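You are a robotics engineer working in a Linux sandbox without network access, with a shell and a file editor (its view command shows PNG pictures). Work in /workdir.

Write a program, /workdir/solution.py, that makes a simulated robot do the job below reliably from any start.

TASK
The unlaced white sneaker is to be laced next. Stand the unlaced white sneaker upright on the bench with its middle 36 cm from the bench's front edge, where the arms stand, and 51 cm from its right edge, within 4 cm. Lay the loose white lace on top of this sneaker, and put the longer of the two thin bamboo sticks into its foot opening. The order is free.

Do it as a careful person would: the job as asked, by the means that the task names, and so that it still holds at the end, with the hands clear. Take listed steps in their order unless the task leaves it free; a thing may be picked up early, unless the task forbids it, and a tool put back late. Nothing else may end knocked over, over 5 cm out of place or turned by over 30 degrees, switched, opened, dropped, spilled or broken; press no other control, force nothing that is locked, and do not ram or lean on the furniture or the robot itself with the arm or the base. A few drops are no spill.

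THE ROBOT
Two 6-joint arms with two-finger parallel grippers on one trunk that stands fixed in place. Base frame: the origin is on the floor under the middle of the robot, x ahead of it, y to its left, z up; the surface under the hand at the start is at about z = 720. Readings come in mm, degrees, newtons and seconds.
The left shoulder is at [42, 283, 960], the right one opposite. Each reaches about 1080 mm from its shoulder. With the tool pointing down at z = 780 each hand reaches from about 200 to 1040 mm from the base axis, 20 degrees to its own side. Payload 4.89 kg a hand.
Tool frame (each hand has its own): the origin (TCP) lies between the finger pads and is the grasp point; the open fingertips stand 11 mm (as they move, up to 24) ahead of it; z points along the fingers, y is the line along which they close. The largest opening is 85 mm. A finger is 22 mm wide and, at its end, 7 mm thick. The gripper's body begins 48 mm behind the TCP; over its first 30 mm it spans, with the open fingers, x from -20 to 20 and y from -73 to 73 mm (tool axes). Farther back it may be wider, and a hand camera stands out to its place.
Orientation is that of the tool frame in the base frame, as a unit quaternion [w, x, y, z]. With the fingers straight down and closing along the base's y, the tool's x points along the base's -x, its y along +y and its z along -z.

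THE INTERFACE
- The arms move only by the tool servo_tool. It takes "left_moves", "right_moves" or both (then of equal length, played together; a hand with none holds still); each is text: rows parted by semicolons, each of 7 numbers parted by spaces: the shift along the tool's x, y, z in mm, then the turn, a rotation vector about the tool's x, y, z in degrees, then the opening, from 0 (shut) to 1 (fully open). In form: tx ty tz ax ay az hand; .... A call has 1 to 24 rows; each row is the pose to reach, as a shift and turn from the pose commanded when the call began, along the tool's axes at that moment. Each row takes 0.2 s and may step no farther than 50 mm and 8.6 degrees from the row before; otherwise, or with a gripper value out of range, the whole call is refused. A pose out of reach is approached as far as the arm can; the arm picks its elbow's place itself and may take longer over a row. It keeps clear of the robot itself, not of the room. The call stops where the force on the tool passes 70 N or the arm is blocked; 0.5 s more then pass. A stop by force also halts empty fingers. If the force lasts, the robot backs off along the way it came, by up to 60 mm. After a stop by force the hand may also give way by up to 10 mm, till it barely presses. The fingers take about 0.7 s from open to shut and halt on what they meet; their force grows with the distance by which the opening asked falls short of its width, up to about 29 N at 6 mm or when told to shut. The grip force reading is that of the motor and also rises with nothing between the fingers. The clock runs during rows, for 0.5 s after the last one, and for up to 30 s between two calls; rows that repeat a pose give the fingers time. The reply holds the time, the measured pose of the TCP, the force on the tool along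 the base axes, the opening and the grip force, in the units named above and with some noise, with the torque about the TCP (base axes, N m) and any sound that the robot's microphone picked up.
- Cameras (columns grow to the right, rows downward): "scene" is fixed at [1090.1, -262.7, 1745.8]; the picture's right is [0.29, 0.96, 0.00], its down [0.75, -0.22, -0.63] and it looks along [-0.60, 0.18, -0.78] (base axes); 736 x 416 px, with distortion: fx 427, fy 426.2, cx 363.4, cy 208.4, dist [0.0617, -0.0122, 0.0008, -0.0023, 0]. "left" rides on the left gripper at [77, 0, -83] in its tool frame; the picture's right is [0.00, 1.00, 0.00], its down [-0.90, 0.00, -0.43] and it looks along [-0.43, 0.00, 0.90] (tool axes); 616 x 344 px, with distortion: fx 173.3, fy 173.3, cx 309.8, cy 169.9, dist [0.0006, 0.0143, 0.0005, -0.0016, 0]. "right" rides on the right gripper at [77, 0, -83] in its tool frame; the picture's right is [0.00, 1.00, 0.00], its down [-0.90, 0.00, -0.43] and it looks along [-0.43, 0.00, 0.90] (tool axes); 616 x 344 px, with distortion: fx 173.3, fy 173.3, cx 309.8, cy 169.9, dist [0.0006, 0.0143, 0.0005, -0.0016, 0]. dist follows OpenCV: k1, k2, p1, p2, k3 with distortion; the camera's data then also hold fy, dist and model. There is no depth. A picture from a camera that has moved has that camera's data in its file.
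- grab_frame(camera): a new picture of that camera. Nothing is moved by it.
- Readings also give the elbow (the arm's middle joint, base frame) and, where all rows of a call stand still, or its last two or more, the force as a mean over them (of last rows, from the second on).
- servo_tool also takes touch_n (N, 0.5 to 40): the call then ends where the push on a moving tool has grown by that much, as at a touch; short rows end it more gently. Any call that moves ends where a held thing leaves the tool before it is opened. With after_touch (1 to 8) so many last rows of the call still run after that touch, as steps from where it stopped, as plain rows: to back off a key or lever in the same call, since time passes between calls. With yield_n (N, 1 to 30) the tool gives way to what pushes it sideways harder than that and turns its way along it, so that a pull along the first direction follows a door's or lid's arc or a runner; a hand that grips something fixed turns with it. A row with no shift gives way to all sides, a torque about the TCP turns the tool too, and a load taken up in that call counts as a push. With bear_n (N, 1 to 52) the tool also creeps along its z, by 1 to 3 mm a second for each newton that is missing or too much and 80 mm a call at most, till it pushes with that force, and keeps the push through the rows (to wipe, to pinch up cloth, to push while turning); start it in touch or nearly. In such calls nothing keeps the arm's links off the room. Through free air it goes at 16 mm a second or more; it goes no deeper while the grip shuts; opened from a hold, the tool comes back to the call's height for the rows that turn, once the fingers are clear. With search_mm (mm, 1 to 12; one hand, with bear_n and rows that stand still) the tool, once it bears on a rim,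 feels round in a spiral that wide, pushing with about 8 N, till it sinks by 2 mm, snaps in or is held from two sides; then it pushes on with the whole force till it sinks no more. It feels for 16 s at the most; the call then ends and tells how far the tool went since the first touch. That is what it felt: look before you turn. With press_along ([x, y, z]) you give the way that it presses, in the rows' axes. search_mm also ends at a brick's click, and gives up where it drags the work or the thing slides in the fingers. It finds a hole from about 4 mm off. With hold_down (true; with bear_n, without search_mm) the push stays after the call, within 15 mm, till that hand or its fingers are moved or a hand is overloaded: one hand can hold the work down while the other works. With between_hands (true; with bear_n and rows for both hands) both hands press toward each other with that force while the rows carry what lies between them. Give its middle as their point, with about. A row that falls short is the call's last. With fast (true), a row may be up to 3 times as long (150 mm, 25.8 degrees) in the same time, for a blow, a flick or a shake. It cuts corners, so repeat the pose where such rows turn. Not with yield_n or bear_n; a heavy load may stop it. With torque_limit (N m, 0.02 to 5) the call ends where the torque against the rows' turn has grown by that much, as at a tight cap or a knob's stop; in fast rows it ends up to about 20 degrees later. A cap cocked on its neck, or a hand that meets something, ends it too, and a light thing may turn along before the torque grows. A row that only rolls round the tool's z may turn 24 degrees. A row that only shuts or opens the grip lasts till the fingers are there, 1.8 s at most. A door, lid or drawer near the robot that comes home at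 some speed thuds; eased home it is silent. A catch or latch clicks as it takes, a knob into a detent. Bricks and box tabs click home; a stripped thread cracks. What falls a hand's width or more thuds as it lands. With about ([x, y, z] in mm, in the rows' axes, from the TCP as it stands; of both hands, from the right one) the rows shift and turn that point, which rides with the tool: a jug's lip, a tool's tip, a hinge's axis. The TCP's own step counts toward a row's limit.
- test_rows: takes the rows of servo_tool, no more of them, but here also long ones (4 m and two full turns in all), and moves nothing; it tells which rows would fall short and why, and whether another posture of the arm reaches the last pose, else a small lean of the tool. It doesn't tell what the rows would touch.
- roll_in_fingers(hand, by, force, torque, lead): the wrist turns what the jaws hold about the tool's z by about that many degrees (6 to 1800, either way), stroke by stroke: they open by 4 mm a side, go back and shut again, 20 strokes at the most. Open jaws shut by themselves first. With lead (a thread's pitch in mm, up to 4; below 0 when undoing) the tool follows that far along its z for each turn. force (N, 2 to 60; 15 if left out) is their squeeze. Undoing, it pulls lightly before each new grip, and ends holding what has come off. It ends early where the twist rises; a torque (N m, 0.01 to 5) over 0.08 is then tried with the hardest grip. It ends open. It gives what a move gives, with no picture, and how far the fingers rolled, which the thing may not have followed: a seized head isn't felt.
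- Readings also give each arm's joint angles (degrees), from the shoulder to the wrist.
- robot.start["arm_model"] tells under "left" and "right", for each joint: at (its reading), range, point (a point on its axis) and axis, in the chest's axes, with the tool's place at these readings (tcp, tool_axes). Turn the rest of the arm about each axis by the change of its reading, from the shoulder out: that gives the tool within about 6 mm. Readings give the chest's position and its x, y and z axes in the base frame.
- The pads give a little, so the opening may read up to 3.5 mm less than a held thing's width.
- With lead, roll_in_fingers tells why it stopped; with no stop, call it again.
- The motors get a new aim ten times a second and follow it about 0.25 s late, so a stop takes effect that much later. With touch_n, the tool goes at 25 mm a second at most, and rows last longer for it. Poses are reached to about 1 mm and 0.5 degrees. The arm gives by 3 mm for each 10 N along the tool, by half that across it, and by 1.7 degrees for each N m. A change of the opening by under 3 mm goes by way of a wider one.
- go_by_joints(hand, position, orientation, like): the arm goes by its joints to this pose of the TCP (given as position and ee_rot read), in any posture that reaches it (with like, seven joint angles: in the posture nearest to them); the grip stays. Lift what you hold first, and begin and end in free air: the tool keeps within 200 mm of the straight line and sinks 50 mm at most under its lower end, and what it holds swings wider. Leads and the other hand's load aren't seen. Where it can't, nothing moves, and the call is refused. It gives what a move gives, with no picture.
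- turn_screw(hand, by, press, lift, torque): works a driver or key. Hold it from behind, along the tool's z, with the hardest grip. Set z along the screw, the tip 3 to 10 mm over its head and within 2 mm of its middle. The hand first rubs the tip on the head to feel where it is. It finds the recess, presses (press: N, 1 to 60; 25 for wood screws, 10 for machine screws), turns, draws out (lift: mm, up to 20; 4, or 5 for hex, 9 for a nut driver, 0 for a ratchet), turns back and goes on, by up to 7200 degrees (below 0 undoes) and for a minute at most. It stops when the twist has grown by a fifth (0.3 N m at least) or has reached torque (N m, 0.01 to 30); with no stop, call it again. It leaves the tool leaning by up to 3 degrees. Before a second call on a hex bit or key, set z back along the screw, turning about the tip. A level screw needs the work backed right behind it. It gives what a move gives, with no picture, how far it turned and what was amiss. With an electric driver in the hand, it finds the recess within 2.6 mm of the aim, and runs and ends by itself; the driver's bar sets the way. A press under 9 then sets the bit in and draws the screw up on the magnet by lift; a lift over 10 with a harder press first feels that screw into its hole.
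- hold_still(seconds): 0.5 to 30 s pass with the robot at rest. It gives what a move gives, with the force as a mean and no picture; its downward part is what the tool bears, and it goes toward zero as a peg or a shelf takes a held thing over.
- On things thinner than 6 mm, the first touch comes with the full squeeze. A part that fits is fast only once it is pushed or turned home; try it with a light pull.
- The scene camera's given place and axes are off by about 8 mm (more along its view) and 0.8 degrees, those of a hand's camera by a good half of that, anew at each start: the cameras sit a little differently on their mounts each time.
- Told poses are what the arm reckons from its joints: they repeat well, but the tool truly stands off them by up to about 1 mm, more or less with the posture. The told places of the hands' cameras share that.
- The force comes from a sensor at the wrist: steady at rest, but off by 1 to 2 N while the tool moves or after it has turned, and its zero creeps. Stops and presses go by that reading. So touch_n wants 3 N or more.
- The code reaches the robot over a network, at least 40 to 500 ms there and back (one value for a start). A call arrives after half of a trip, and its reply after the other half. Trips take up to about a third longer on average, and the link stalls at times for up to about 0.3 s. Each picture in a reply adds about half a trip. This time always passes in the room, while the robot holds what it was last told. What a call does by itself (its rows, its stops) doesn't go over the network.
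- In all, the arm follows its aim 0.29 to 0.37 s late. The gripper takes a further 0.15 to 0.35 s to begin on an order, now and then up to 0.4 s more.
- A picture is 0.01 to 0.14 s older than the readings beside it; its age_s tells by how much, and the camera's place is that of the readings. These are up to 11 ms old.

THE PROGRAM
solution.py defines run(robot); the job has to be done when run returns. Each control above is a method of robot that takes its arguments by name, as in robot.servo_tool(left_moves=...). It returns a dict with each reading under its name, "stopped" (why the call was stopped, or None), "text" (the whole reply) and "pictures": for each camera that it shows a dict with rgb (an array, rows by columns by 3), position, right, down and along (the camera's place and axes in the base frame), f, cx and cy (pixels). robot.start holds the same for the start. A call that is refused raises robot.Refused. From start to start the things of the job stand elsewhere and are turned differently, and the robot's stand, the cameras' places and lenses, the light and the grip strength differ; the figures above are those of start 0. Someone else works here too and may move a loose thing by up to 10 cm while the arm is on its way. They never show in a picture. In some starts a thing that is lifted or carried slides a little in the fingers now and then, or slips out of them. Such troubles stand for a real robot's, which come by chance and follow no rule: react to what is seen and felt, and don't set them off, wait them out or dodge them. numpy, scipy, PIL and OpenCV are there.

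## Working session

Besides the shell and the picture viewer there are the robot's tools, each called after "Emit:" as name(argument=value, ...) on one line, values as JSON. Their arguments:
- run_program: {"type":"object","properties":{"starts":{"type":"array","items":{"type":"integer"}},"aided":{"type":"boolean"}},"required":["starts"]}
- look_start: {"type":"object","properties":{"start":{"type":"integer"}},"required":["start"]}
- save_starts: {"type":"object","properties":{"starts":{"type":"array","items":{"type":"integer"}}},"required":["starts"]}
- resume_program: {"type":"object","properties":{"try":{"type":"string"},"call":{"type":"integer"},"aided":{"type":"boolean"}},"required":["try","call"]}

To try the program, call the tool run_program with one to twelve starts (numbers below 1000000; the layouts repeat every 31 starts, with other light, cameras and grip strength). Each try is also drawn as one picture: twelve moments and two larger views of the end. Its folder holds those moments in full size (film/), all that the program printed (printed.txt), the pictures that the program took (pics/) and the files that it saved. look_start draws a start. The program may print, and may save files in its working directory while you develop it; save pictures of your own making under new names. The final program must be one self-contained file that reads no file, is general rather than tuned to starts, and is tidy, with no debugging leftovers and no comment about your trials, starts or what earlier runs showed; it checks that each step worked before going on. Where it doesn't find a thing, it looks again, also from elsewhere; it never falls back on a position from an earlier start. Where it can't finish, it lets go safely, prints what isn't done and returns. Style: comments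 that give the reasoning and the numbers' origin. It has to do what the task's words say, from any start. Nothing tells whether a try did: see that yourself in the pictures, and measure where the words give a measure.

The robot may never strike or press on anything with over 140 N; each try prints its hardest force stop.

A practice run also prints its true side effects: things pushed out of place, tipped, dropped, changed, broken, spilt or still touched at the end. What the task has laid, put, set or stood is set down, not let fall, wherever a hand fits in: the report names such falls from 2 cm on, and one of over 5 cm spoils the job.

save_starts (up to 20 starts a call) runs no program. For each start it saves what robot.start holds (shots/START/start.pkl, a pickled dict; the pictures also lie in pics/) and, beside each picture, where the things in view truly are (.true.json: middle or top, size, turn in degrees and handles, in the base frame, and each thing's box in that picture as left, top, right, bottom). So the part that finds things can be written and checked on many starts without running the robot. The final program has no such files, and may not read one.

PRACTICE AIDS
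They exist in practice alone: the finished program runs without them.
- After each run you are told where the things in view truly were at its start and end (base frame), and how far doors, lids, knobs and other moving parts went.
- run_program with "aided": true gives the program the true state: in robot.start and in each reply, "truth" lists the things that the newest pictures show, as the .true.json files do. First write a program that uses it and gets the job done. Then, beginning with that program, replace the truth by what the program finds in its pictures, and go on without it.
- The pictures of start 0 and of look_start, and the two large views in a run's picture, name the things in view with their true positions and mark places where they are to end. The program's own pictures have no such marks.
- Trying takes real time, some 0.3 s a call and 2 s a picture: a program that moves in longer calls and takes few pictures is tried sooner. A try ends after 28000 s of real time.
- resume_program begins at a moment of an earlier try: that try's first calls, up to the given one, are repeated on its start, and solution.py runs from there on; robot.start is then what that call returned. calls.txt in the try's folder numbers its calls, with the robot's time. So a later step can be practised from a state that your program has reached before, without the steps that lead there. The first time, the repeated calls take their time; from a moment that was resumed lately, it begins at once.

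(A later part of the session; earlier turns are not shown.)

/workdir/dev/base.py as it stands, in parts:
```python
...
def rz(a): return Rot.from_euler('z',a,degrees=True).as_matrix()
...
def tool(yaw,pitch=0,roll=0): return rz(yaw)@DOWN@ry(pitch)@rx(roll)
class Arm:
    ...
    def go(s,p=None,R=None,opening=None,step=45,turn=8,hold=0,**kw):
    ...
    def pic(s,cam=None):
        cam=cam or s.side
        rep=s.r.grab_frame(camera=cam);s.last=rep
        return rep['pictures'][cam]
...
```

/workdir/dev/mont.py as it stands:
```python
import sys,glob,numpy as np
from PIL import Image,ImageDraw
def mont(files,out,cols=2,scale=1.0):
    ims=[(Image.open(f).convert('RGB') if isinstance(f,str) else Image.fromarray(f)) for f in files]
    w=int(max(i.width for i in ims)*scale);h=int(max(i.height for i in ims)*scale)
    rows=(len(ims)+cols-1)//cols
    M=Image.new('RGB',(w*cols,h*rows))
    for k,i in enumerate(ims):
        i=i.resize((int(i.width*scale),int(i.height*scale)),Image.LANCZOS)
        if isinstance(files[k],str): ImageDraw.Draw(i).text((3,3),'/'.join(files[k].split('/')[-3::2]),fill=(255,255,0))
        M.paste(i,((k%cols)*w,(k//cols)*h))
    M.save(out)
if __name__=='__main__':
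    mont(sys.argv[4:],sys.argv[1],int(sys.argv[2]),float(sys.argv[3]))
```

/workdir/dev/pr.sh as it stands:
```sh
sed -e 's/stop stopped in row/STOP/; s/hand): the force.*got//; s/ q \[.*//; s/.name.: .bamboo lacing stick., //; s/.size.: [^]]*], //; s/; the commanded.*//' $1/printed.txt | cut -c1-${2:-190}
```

Emit:
run_program(starts=[7,11], aided=true)

```text
start 7: the program ran to its end; ended at 123 s after 71 calls; force stops 0; side effects: none; picture: runs/007_start7/film.png
truly, at the start (base frame, mm): unlaced white sneaker middle [357.0, 151.0, 773.0], turned 93.0 degrees; workbench top [535.0, 30.0, 720.0], turned -90.0 degrees; white lace middle [351.0, -207.0, 727.0]; bamboo lacing stick middle [570.0, 175.0, 722.0], turned 65.0 degrees; cream polishing rag middle [722.0, -83.0, 726.0], its own corners [[643.0, -57.0, 723.0], [645.0, -58.0, 729.0], [794.0, -47.0, 729.0], [792.0, -44.0, 723.0]], 55% lying open; shoe cleaner spray trigger middle [509.0, -481.0, 900.0], turned to -0.0 degrees (shut 0.0, open 20.0); white sneaker middle [691.0, 295.0, 773.0], turned -54.0 degrees; black canvas shoe middle [757.0, 18.0, 764.0], turned 169.0 degrees; striped lace middle [679.0, 347.0, 750.0]; brown dusting brush middle [705.0, -335.0, 737.0], turned -2.0 degrees
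truly, at the end (base frame, mm): unlaced white sneaker middle [532.0, -71.0, 773.0], turned 91.0 degrees; workbench top [535.0, 30.0, 720.0], turned -90.0 degrees; white lace middle [531.0, -45.0, 802.0]; bamboo lacing stick middle [533.0, -145.0, 792.0], turned 90.0 degrees; shoe cleaner spray trigger middle [509.0, -481.0, 900.0], turned to -0.0 degrees (shut 0.0, open 20.0); shoe cleaner spray middle [520.0, -510.0, 832.0], turned -70.0 degrees; white sneaker middle [691.0, 295.0, 773.0], turned -54.0 degrees; striped lace middle [679.0, 347.0, 750.0]; sponge middle [550.0, -400.0, 736.0]; black canvas shoe middle [757.0, 18.0, 764.0], turned 169.0 degrees; cream polishing rag middle [722.0, -83.0, 726.0], its own corners [[643.0, -57.0, 723.0], [645.0, -58.0, 729.0], [794.0, -47.0, 729.0], [792.0, -44.0, 723.0]], 55% lying open; pale buffing brush middle [645.0, -460.0, 737.0], turned -95.0 degrees; black canvas shoe middle [819.0, 110.0, 764.0], turned -6.0 degrees
truly, parts that move: shoe cleaner spray trigger turns from 0 (shut) to 20 (open) degrees: -0 at the start, -0 to -0 on the way, -0 at the end
30.0, 41.8, 0.0, 98.2, 171.8, 48.8, 133.0]
{'name': 'bamboo lacing stick', 'centre': [534.0, -175.0, 818.0], 'size': [170.0, 4.0, 4.0], 'yaw': 90.0, 'tilt': 51, 'foot_top_z': [750.0, 885.0]}
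 left t 63.5 [ 533.5 -189.2  871.5] w 3.6 g 29.6 F [ 0.5 -0.1  0.6] T [-0.06 -0.02 -0.07] stop stopped in row 5 (left hand): the force on the tool changed by as much as was asked; the commanded pose now lies on the row's line, as far along as the tool got q [29.8, 41.9, 0.0, 98.7, 172.2, 48.7, 132.6]
{'name': 'bamboo lacing stick', 'centre': [534.0, -172.0, 815.0], 'size': [170.0, 4.0, 4.0], 'yaw': 90.0, 'tilt': 51, 'foot_top_z': [747.0, 882.0]}
{'name': 'bamboo lacing stick', 'centre': [533.0, -145.0, 793.0], 'size': [170.0, 4.0, 4.0], 'yaw': 90.0, 'tilt': 34, 'foot_top_z': [744.0, 841.0]}
{'name': 'bamboo lacing stick', 'centre': [533.0, -145.0, 793.0], 'size': [170.0, 4.0, 4.0], 'yaw': 90.0, 'tilt': 34, 'foot_top_z': [744.0, 841.0]}
{'name': 'unlaced white sneaker', 'centre': [532.0, -71.0, 773.0], 'size': [275.0, 107.0, 107.0], 'yaw': 91.0, 'tilt': 0, 'foot_top_z': [720.0, 827.0]}
 right t 83.4 [ 359.2 -207.2  742. ] w 51.2 g 0.5 F [ 0.1 -0.8  1.2] T [0.05 0.06 0.02] stop None q [14.0, 18.9, 0.0, 145.5, 164.2, 90.0, 34.2]
 right t 85.4 [ 358.2 -206.9  745.5] w 8.8 g 31.5 F [-0.4 -0.4  4.3] T [-0.04  0.09  0.  ] stop None q [14.1, 18.0, 0.0, 145.5, 163.1, 90.0, 34.2]
lace up right t 90.1 [ 357.9 -207.   915.1] w 8.1 g 28.7 F [ 0.2 -0.2  0.1] T [0.03 0.06 0.  ] stop None q [14.0, -11.3, 0.0, 135.3, 123.7, 89.9, 34.2]
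 right t 93.3 [531.1 -45.3 920.1] w 7.5 g 27.6 F [ 0.2 -1.7  2.4] T [0.27 0.06 0.1 ] stop None q [25.7, 20.4, 0.0, 99.7, 120.0, 90.2, 115.3]
 right t 99.9 [531.7 -46.2 823.5] w 7.5 g 27.8 F [0.  0.3 0.5] T [-0.04 -0.07  0.08] stop stopped in row 17 (right hand): the force on the tool changed by as much as was asked; the commanded pose now lies on the row's line, as far along as the tool got q [25.6, 28.3, 0.0, 104.9, 133.2, 90.2, 115.2]
{'name': 'white lace', 'centre': [528.0, -44.0, 807.0], 'corners': [[551.0, 12.0, 827.0], [549.0, 20.0, 824.0], [481.0, -48.0, 787.0], [522.0, -91.0, 816.0]], 'top_z': 831.0}
{'name': 'white lace', 'centre': [531.0, -45.0, 802.0], 'corners': [[574.0, -8.0, 783.0], [482.0, -32.0, 743.0], [472.0, -59.0, 793.0], [538.0, -93.0, 815.0]], 'top_z': 821.0}
{'name': 'white lace', 'centre': [531.0, -45.0, 802.0], 'corners': [[574.0, -8.0, 783.0], [482.0, -32.0, 743.0], [472.0, -59.0, 793.0], [538.0, -93.0, 815.0]], 'top_z': 821.0}

start 11: the program ran to its end; ended at 137 s after 71 calls; force stops 0; side effects: none; picture: runs/007_start11/film.png
truly, at the start (base frame, mm): unlaced white sneaker middle [318.0, 111.0, 773.0], turned 87.0 degrees; workbench top [485.0, -20.0, 720.0], turned -90.0 degrees; white lace middle [301.0, -257.0, 727.0]; bamboo lacing stick middle [520.0, 125.0, 722.0], turned 65.0 degrees; shoe cleaner spray trigger middle [459.0, -531.0, 900.0], turned to -0.0 degrees (shut 0.0, open 20.0); white sneaker middle [641.0, 245.0, 773.0], turned -54.0 degrees; brown dusting brush middle [655.0, -385.0, 737.0], turned -2.0 degrees; striped lace middle [629.0, 297.0, 750.0]; cream polishing rag middle [672.0, -133.0, 726.0], its own corners [[593.0, -107.0, 723.0], [595.0, -108.0, 729.0], [744.0, -97.0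, 729.0], [742.0, -94.0, 723.0]], 55% lying open; sponge middle [500.0, -450.0, 736.0]; lid of the black polish middle [765.0, -450.0, 735.0], turned -90.0 degrees; pale buffing brush middle [595.0, -510.0, 737.0], turned -95.0 degrees; black polishing brush middle [670.0, -515.0, 737.0], turned -86.0 degrees; tin of black polish middle [765.0, -450.0, 730.0], turned -90.0 degrees; shoe cleaner spray middle [470.0, -560.0, 832.0], turned -70.0 degrees; black canvas shoe middle [707.0, -32.0, 764.0], turned 169.0 degrees
truly, at the end (base frame, mm): unlaced white sneaker middle [482.0, -120.0, 773.0], turned 90.0 degrees; workbench top [485.0, -20.0, 720.0], turned -90.0 degrees; white lace middle [482.0, -94.0, 806.0]; bamboo lacing stick middle [482.0, -196.0, 793.0], turned 90.0 degrees; shoe cleaner spray trigger middle [459.0, -531.0, 900.0], turned to -0.0 degrees (shut 0.0, open 20.0); shoe cleaner spray middle [470.0, -560.0, 832.0], turned -70.0 degrees; white sneaker middle [641.0, 245.0, 773.0], turned -54.0 degrees; sponge middle [500.0, -450.0, 736.0]; striped lace middle [629.0, 297.0, 750.0]; black canvas shoe middle [707.0, -32.0, 764.0], turned 169.0 degrees; pale buffing brush middle [595.0, -510.0, 737.0], turned -95.0 degrees; cream polishing rag middle [672.0, -133.0, 726.0], its own corners [[593.0, -107.0, 723.0], [595.0, -108.0, 729.0], [744.0, -97.0, 729.0], [742.0, -94.0, 723.0]], 55% lying open; black canvas shoe middle [768.0, 60.0, 764.0], turned -6.0 degrees
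truly, parts that move: shoe cleaner spray trigger turns from 0 (shut) to 20 (open) degrees: -0 at the start, -0 to -0 on the way, -0 at the end
, 97.1, 174.2, 51.4, 138.1]
{'name': 'bamboo lacing stick', 'centre': [482.0, -223.0, 819.0], 'size': [170.0, 4.0, 4.0], 'yaw': 90.0, 'tilt': 50, 'foot_top_z': [753.0, 886.0]}
 left t 70.6 [ 482.1 -236.1  870. ] w 3.6 g 37.6 F [-0.2 -0.3  0.6] T [0.06 0.02 0.01] stop stopped in row 7 (left hand): the force on the tool changed by as much as was asked; the commanded pose now lies on the row's line, as far along as the tool got q [35.8, 42.7, 0.0, 97.9, 174.9, 51.2, 137.8]
{'name': 'bamboo lacing stick', 'centre': [482.0, -217.0, 813.0], 'size': [170.0, 4.0, 4.0], 'yaw': 90.0, 'tilt': 50, 'foot_top_z': [747.0, 880.0]}
{'name': 'bamboo lacing stick', 'centre': [482.0, -196.0, 793.0], 'size': [170.0, 4.0, 4.0], 'yaw': 90.0, 'tilt': 34, 'foot_top_z': [744.0, 842.0]}
{'name': 'bamboo lacing stick', 'centre': [482.0, -196.0, 793.0], 'size': [170.0, 4.0, 4.0], 'yaw': 90.0, 'tilt': 34, 'foot_top_z': [744.0, 842.0]}
{'name': 'unlaced white sneaker', 'centre': [482.0, -120.0, 773.0], 'size': [275.0, 107.0, 107.0], 'yaw': 90.0, 'tilt': 0, 'foot_top_z': [720.0, 827.0]}
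 right t 93.9 [ 309.7 -257.3  743.8] w 51.6 g 0.9 F [0.3 0.3 4. ] T [-0.15  0.1  -0.01] stop None q [6.3, 13.9, 0.0, 156.6, 170.4, 89.9, 26.4]
 right t 96.0 [ 308.6 -257.   746.9] w 8.4 g 32.6 F [-3.2 -1.9 17.2] T [-0.21  0.07  0.  ] stop None q [6.1, 12.8, 0.0, 156.8, 169.4, 89.7, 26.0]
lace up right t 100.9 [ 308.2 -256.   913.2] w 8.1 g 31.6 F [ 1.   0.6 -0.9] T [-0.07  0.15 -0.01] stop None q [6.3, -24.7, 0.0, 143.8, 119.0, 89.6, 26.2]
 right t 104.2 [482.2 -95.  919.2] w 7.2 g 27.7 F [ 2.3  3.8 -2.7] T [-0.49  0.33  0.01] stop None q [23.1, 11.9, 0.0, 111.2, 123.1, 90.1, 113.1]
 right t 111.4 [482.3 -95.2 823.8] w 7.2 g 27.7 F [0.6 0.9 0.7] T [-0.07  0.09  0.04] stop stopped in row 16 (right hand): the force on the tool changed by as much as was asked; the commanded pose now lies on the row's line, as far along as the tool got q [23.1, 21.1, 0.0, 116.8, 137.8, 90.2, 113.1]
{'name': 'white lace', 'centre': [488.0, -93.0, 808.0], 'corners': [[516.0, -105.0, 806.0], [514.0, -36.0, 806.0], [439.0, -91.0, 797.0], [471.0, -135.0, 819.0]], 'top_z': 836.0}
{'name': 'white lace', 'centre': [482.0, -94.0, 806.0], 'corners': [[518.0, -105.0, 803.0], [518.0, -54.0, 787.0], [439.0, -92.0, 798.0], [476.0, -134.0, 810.0]], 'top_z': 836.0}
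{'name': 'white lace', 'centre': [482.0, -94.0, 806.0], 'corners': [[518.0, -105.0, 803.0], [518.0, -54.0, 787.0], [439.0, -92.0, 798.0], [476.0, -134.0, 810.0]], 'top_z': 836.0}
```

```bash
cd /workdir; sh dev/pr.sh runs/007_start7 | head -12; for s in 7 11; do ls runs/007_start$s/pics/*.png | tail -n 11 | sed -n '4p;5p;7p;8p;10p;11p'; done > /tmp/l; python3 dev/mont.py /tmp/a.png 3 0.8 $(cat /tmp/l)
```

```text
shoe left t 19.0 [360.5 105.8 784.2] w 73.6 g 33.3 F [1.9 1.3 1.5] T [ 0.   -0.31  0.01] stop None
shoe up left t 21.5 [360.2 105.9 818.8] w 73.6 g 33.1 F [ 0.  -0.2 -3.8] T [-0.1  -0.01 -0.01] stop None
shoe there left t 25.9 [ 536.5 -114.7  818.5] w 73.6 g 32.5 F [ 0.3 -0.1 -3.7] T [-0.11  0.04 -0.02] stop None
shoe down left t 28.9 [ 535.7 -115.3  790.7] w 73.6 g 32.3 F [ 0.   0.  -3.4] T [-0.12 -0.01  0.01] STOP 12 (left 
shut left t 45.1 [546.4 125.2 743.6] w 3.6 g 30.0 F [ 0.  -0.4  0. ] T [0.07 0.01 0.  ] stop None
lift left t 48.3 [546.1 125.1 893.5] w 3.6 g 29.8 F [ 0.4 -0.4 -0.5] T [ 0.05  0.06 -0.01] stop None
{'centre': [570.0, 175.0, 872.0], 'yaw': 65.0, 'tilt': 0, 'foot_top_z': [870.0, 874.0]}
over left t 54.7 [ 534.3 -233.7  971.4] w 3.6 g 29.6 F [ 0.4 -0.9 -1.6] T [-0.1   0.09 -0.11] stop None
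{'centre': [535.0, -217.0, 915.0], 'yaw': 90.0, 'tilt': 51, 'foot_top_z': [847.0, 982.0]}
 left t 57.8 [ 535.2 -229.2  922.1] w 3.6 g 29.7 F [ 0.7 -1.   0.2] T [ 0.1   0.05 -0.06] stop None
 left t 61.6 [ 533.5 -192.3  874.8] w 3.6 g 29.1 F [-0.9  0.1  0.4] T [ 0.05 -0.08  0.1 ] stop None
{'centre': [534.0, -175.0, 818.0], 'yaw': 90.0, 'tilt': 51, 'foot_top_z': [750.0, 885.0]}
```

View /tmp/a.png

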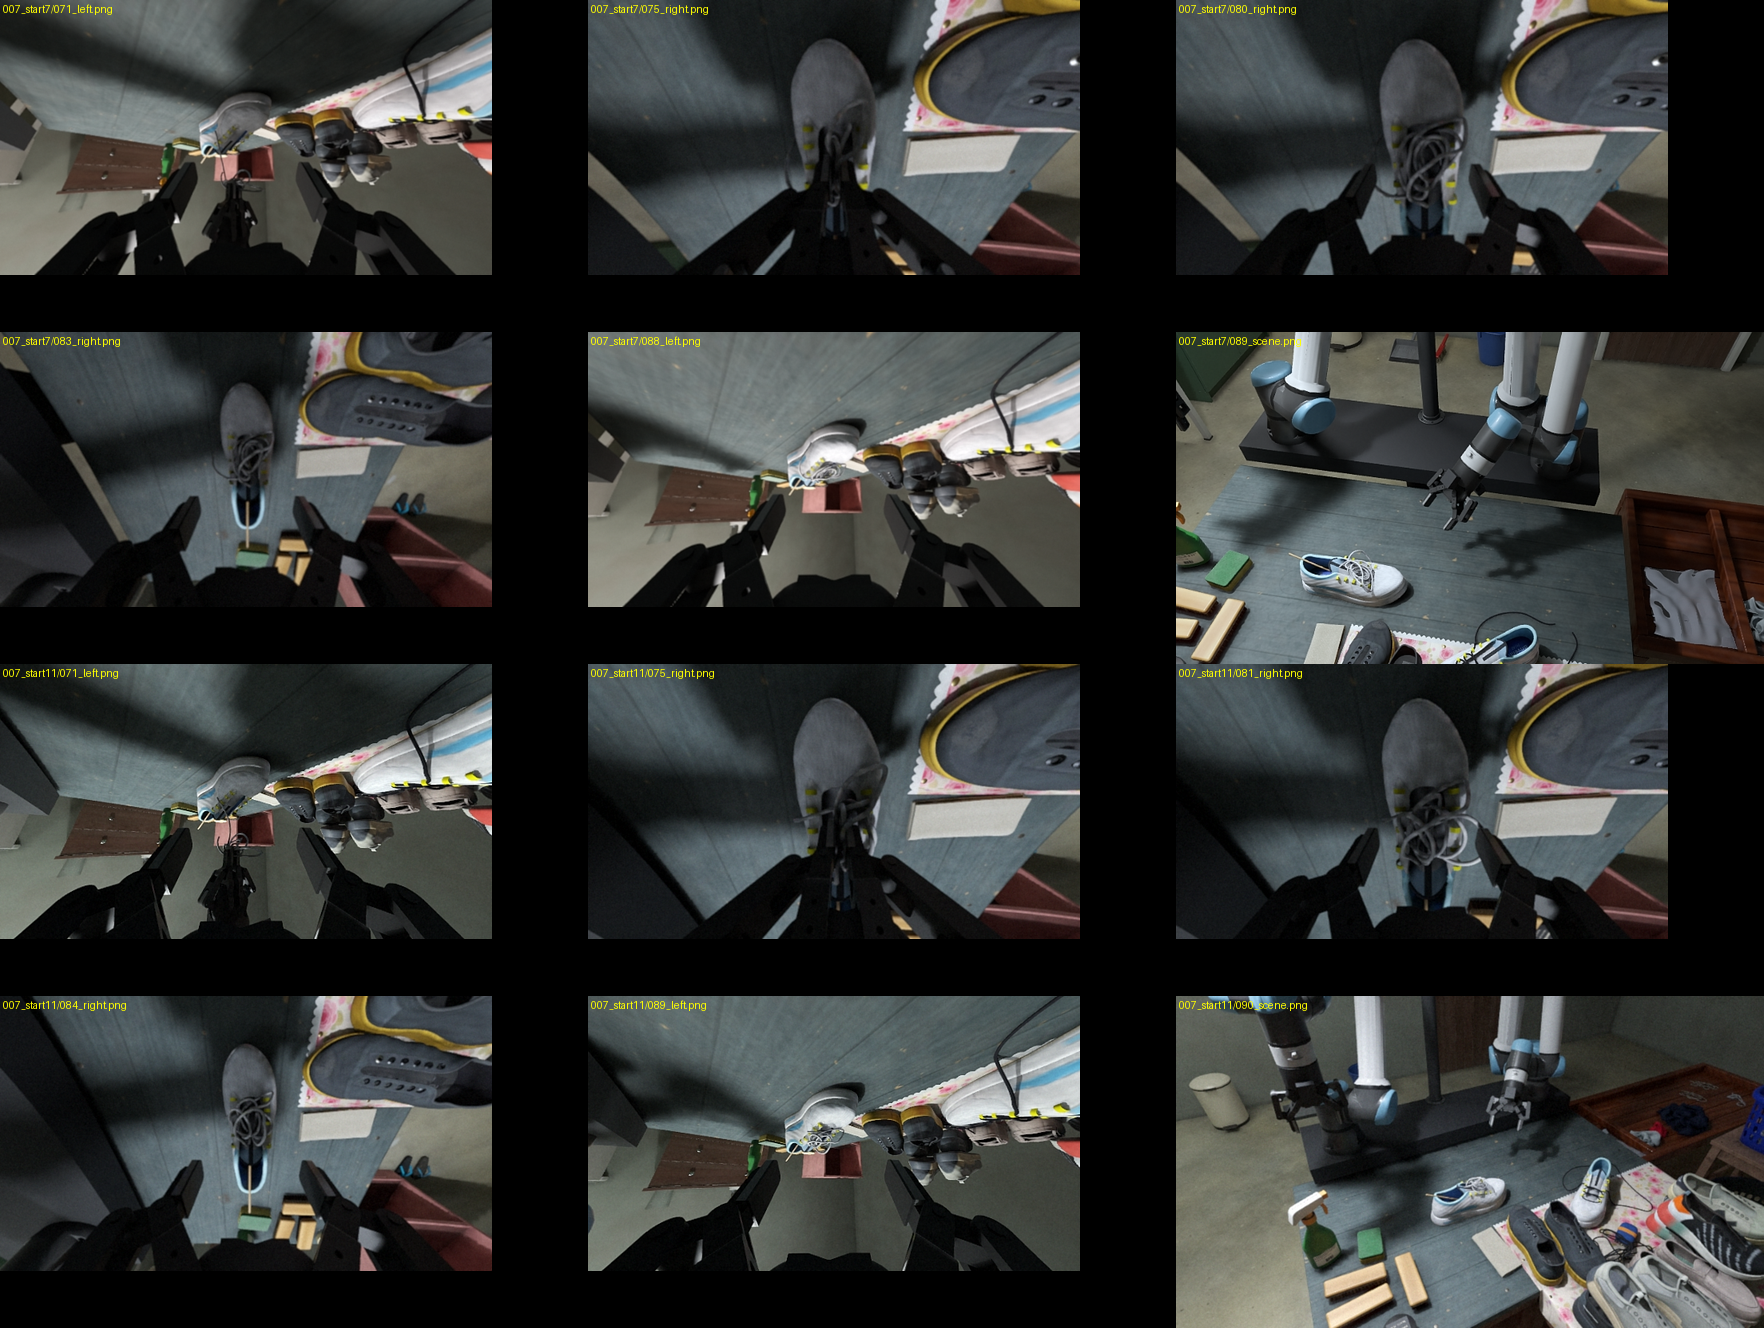

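```bash
cd /workdir; for s in 7 11; do ls runs/007_start$s/pics/*.png | sed -n '4,7p'; done > /tmp/l; python3 dev/mont.py /tmp/a.png 2 1.1 $(cat /tmp/l)
```

```text
(no output)
```

View /tmp/a.png

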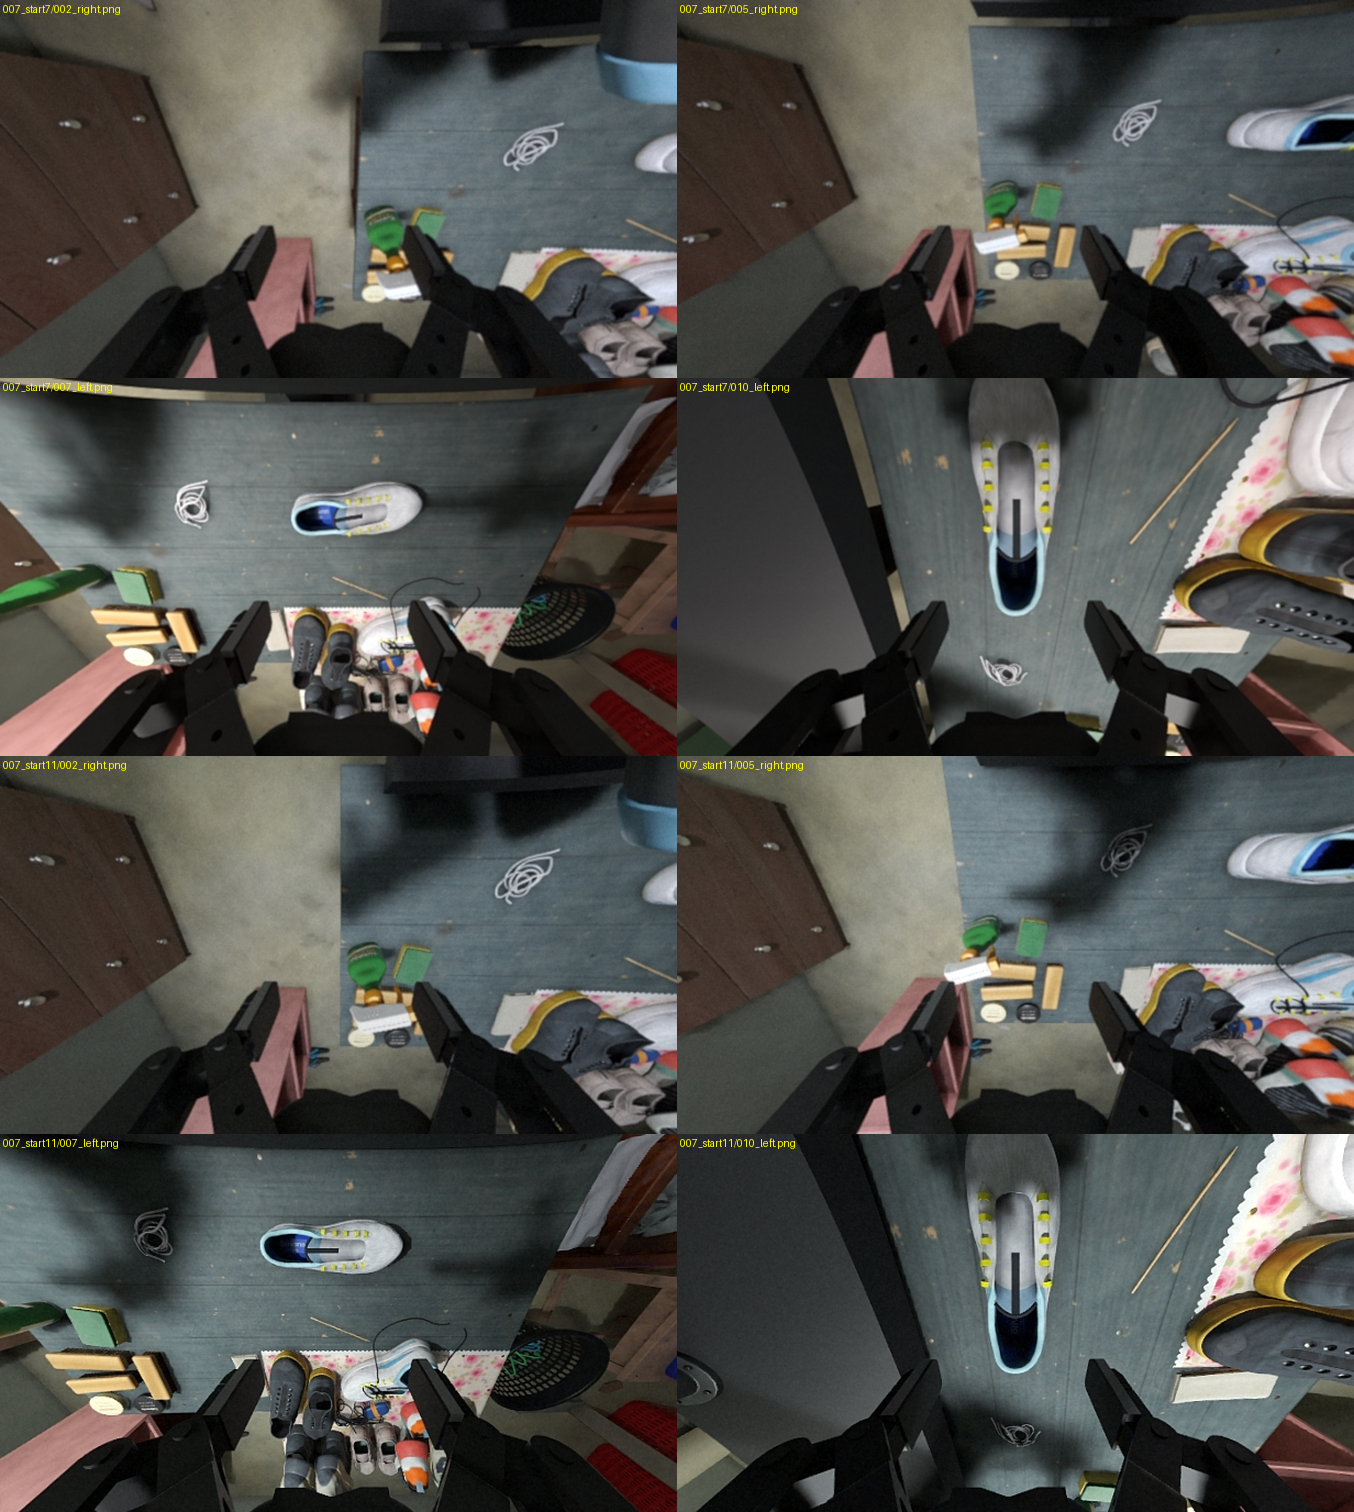

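```bash
cd /workdir; cat dev/base.py > solution.py; cat >> solution.py <<'E'
def run(robot):
    L=Arm(robot,'left');R=Arm(robot,'right')
    K={};D=[]
    def note(rep):
        for t in rep['truth']:K[t['name']]=t
    def look(a,tag):
        p=a.pic();note(a.last);D.append((tag,a.side,p,dict(K)))
    note(robot.start)
    Z=np.array([0,0,1.])
    def W(*a):
        t=K['unlaced white sneaker'];return np.array([*t['centre'][:2],720])+rz(t['yaw'])@np.array(a)
    R.go([310,-620,1060],tool(0,15),hold=2);look(R,'corner')
    L.go([360,120,1100],tool(0),hold=2);look(L,'over')
    for y in (60,-60):
        L.go(W(0,0,210)+rz(y)@[45,0,0],tool(y),hold=2);look(L,'shoe')
    C=np.array(K['bamboo lacing stick']['centre'])
    L.go(C+rz(-60)@[45,0,180],tool(-60),hold=2);look(L,'stick')
    t=robot.test_rows(left_moves='0 0 0 0 0 90 1; 0 0 0 0 0 170 1; 900 0 0 0 0 0 1');D.append(('test',None,t,None))
    t=robot.test_rows(left_moves='0 0 0 0 0 10 1');D.append(('test',None,t,None))
    C=np.array(K['white lace']['centre'])
    R.go([400,-330,1060],tool(0),hold=2);look(R,'rover')
    R.go(C+[50,0,130],tool(-20),hold=2);look(R,'lace')
    pickle.dump(D,open('views.pkl','wb'))
E
```

```text
(no output)
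```

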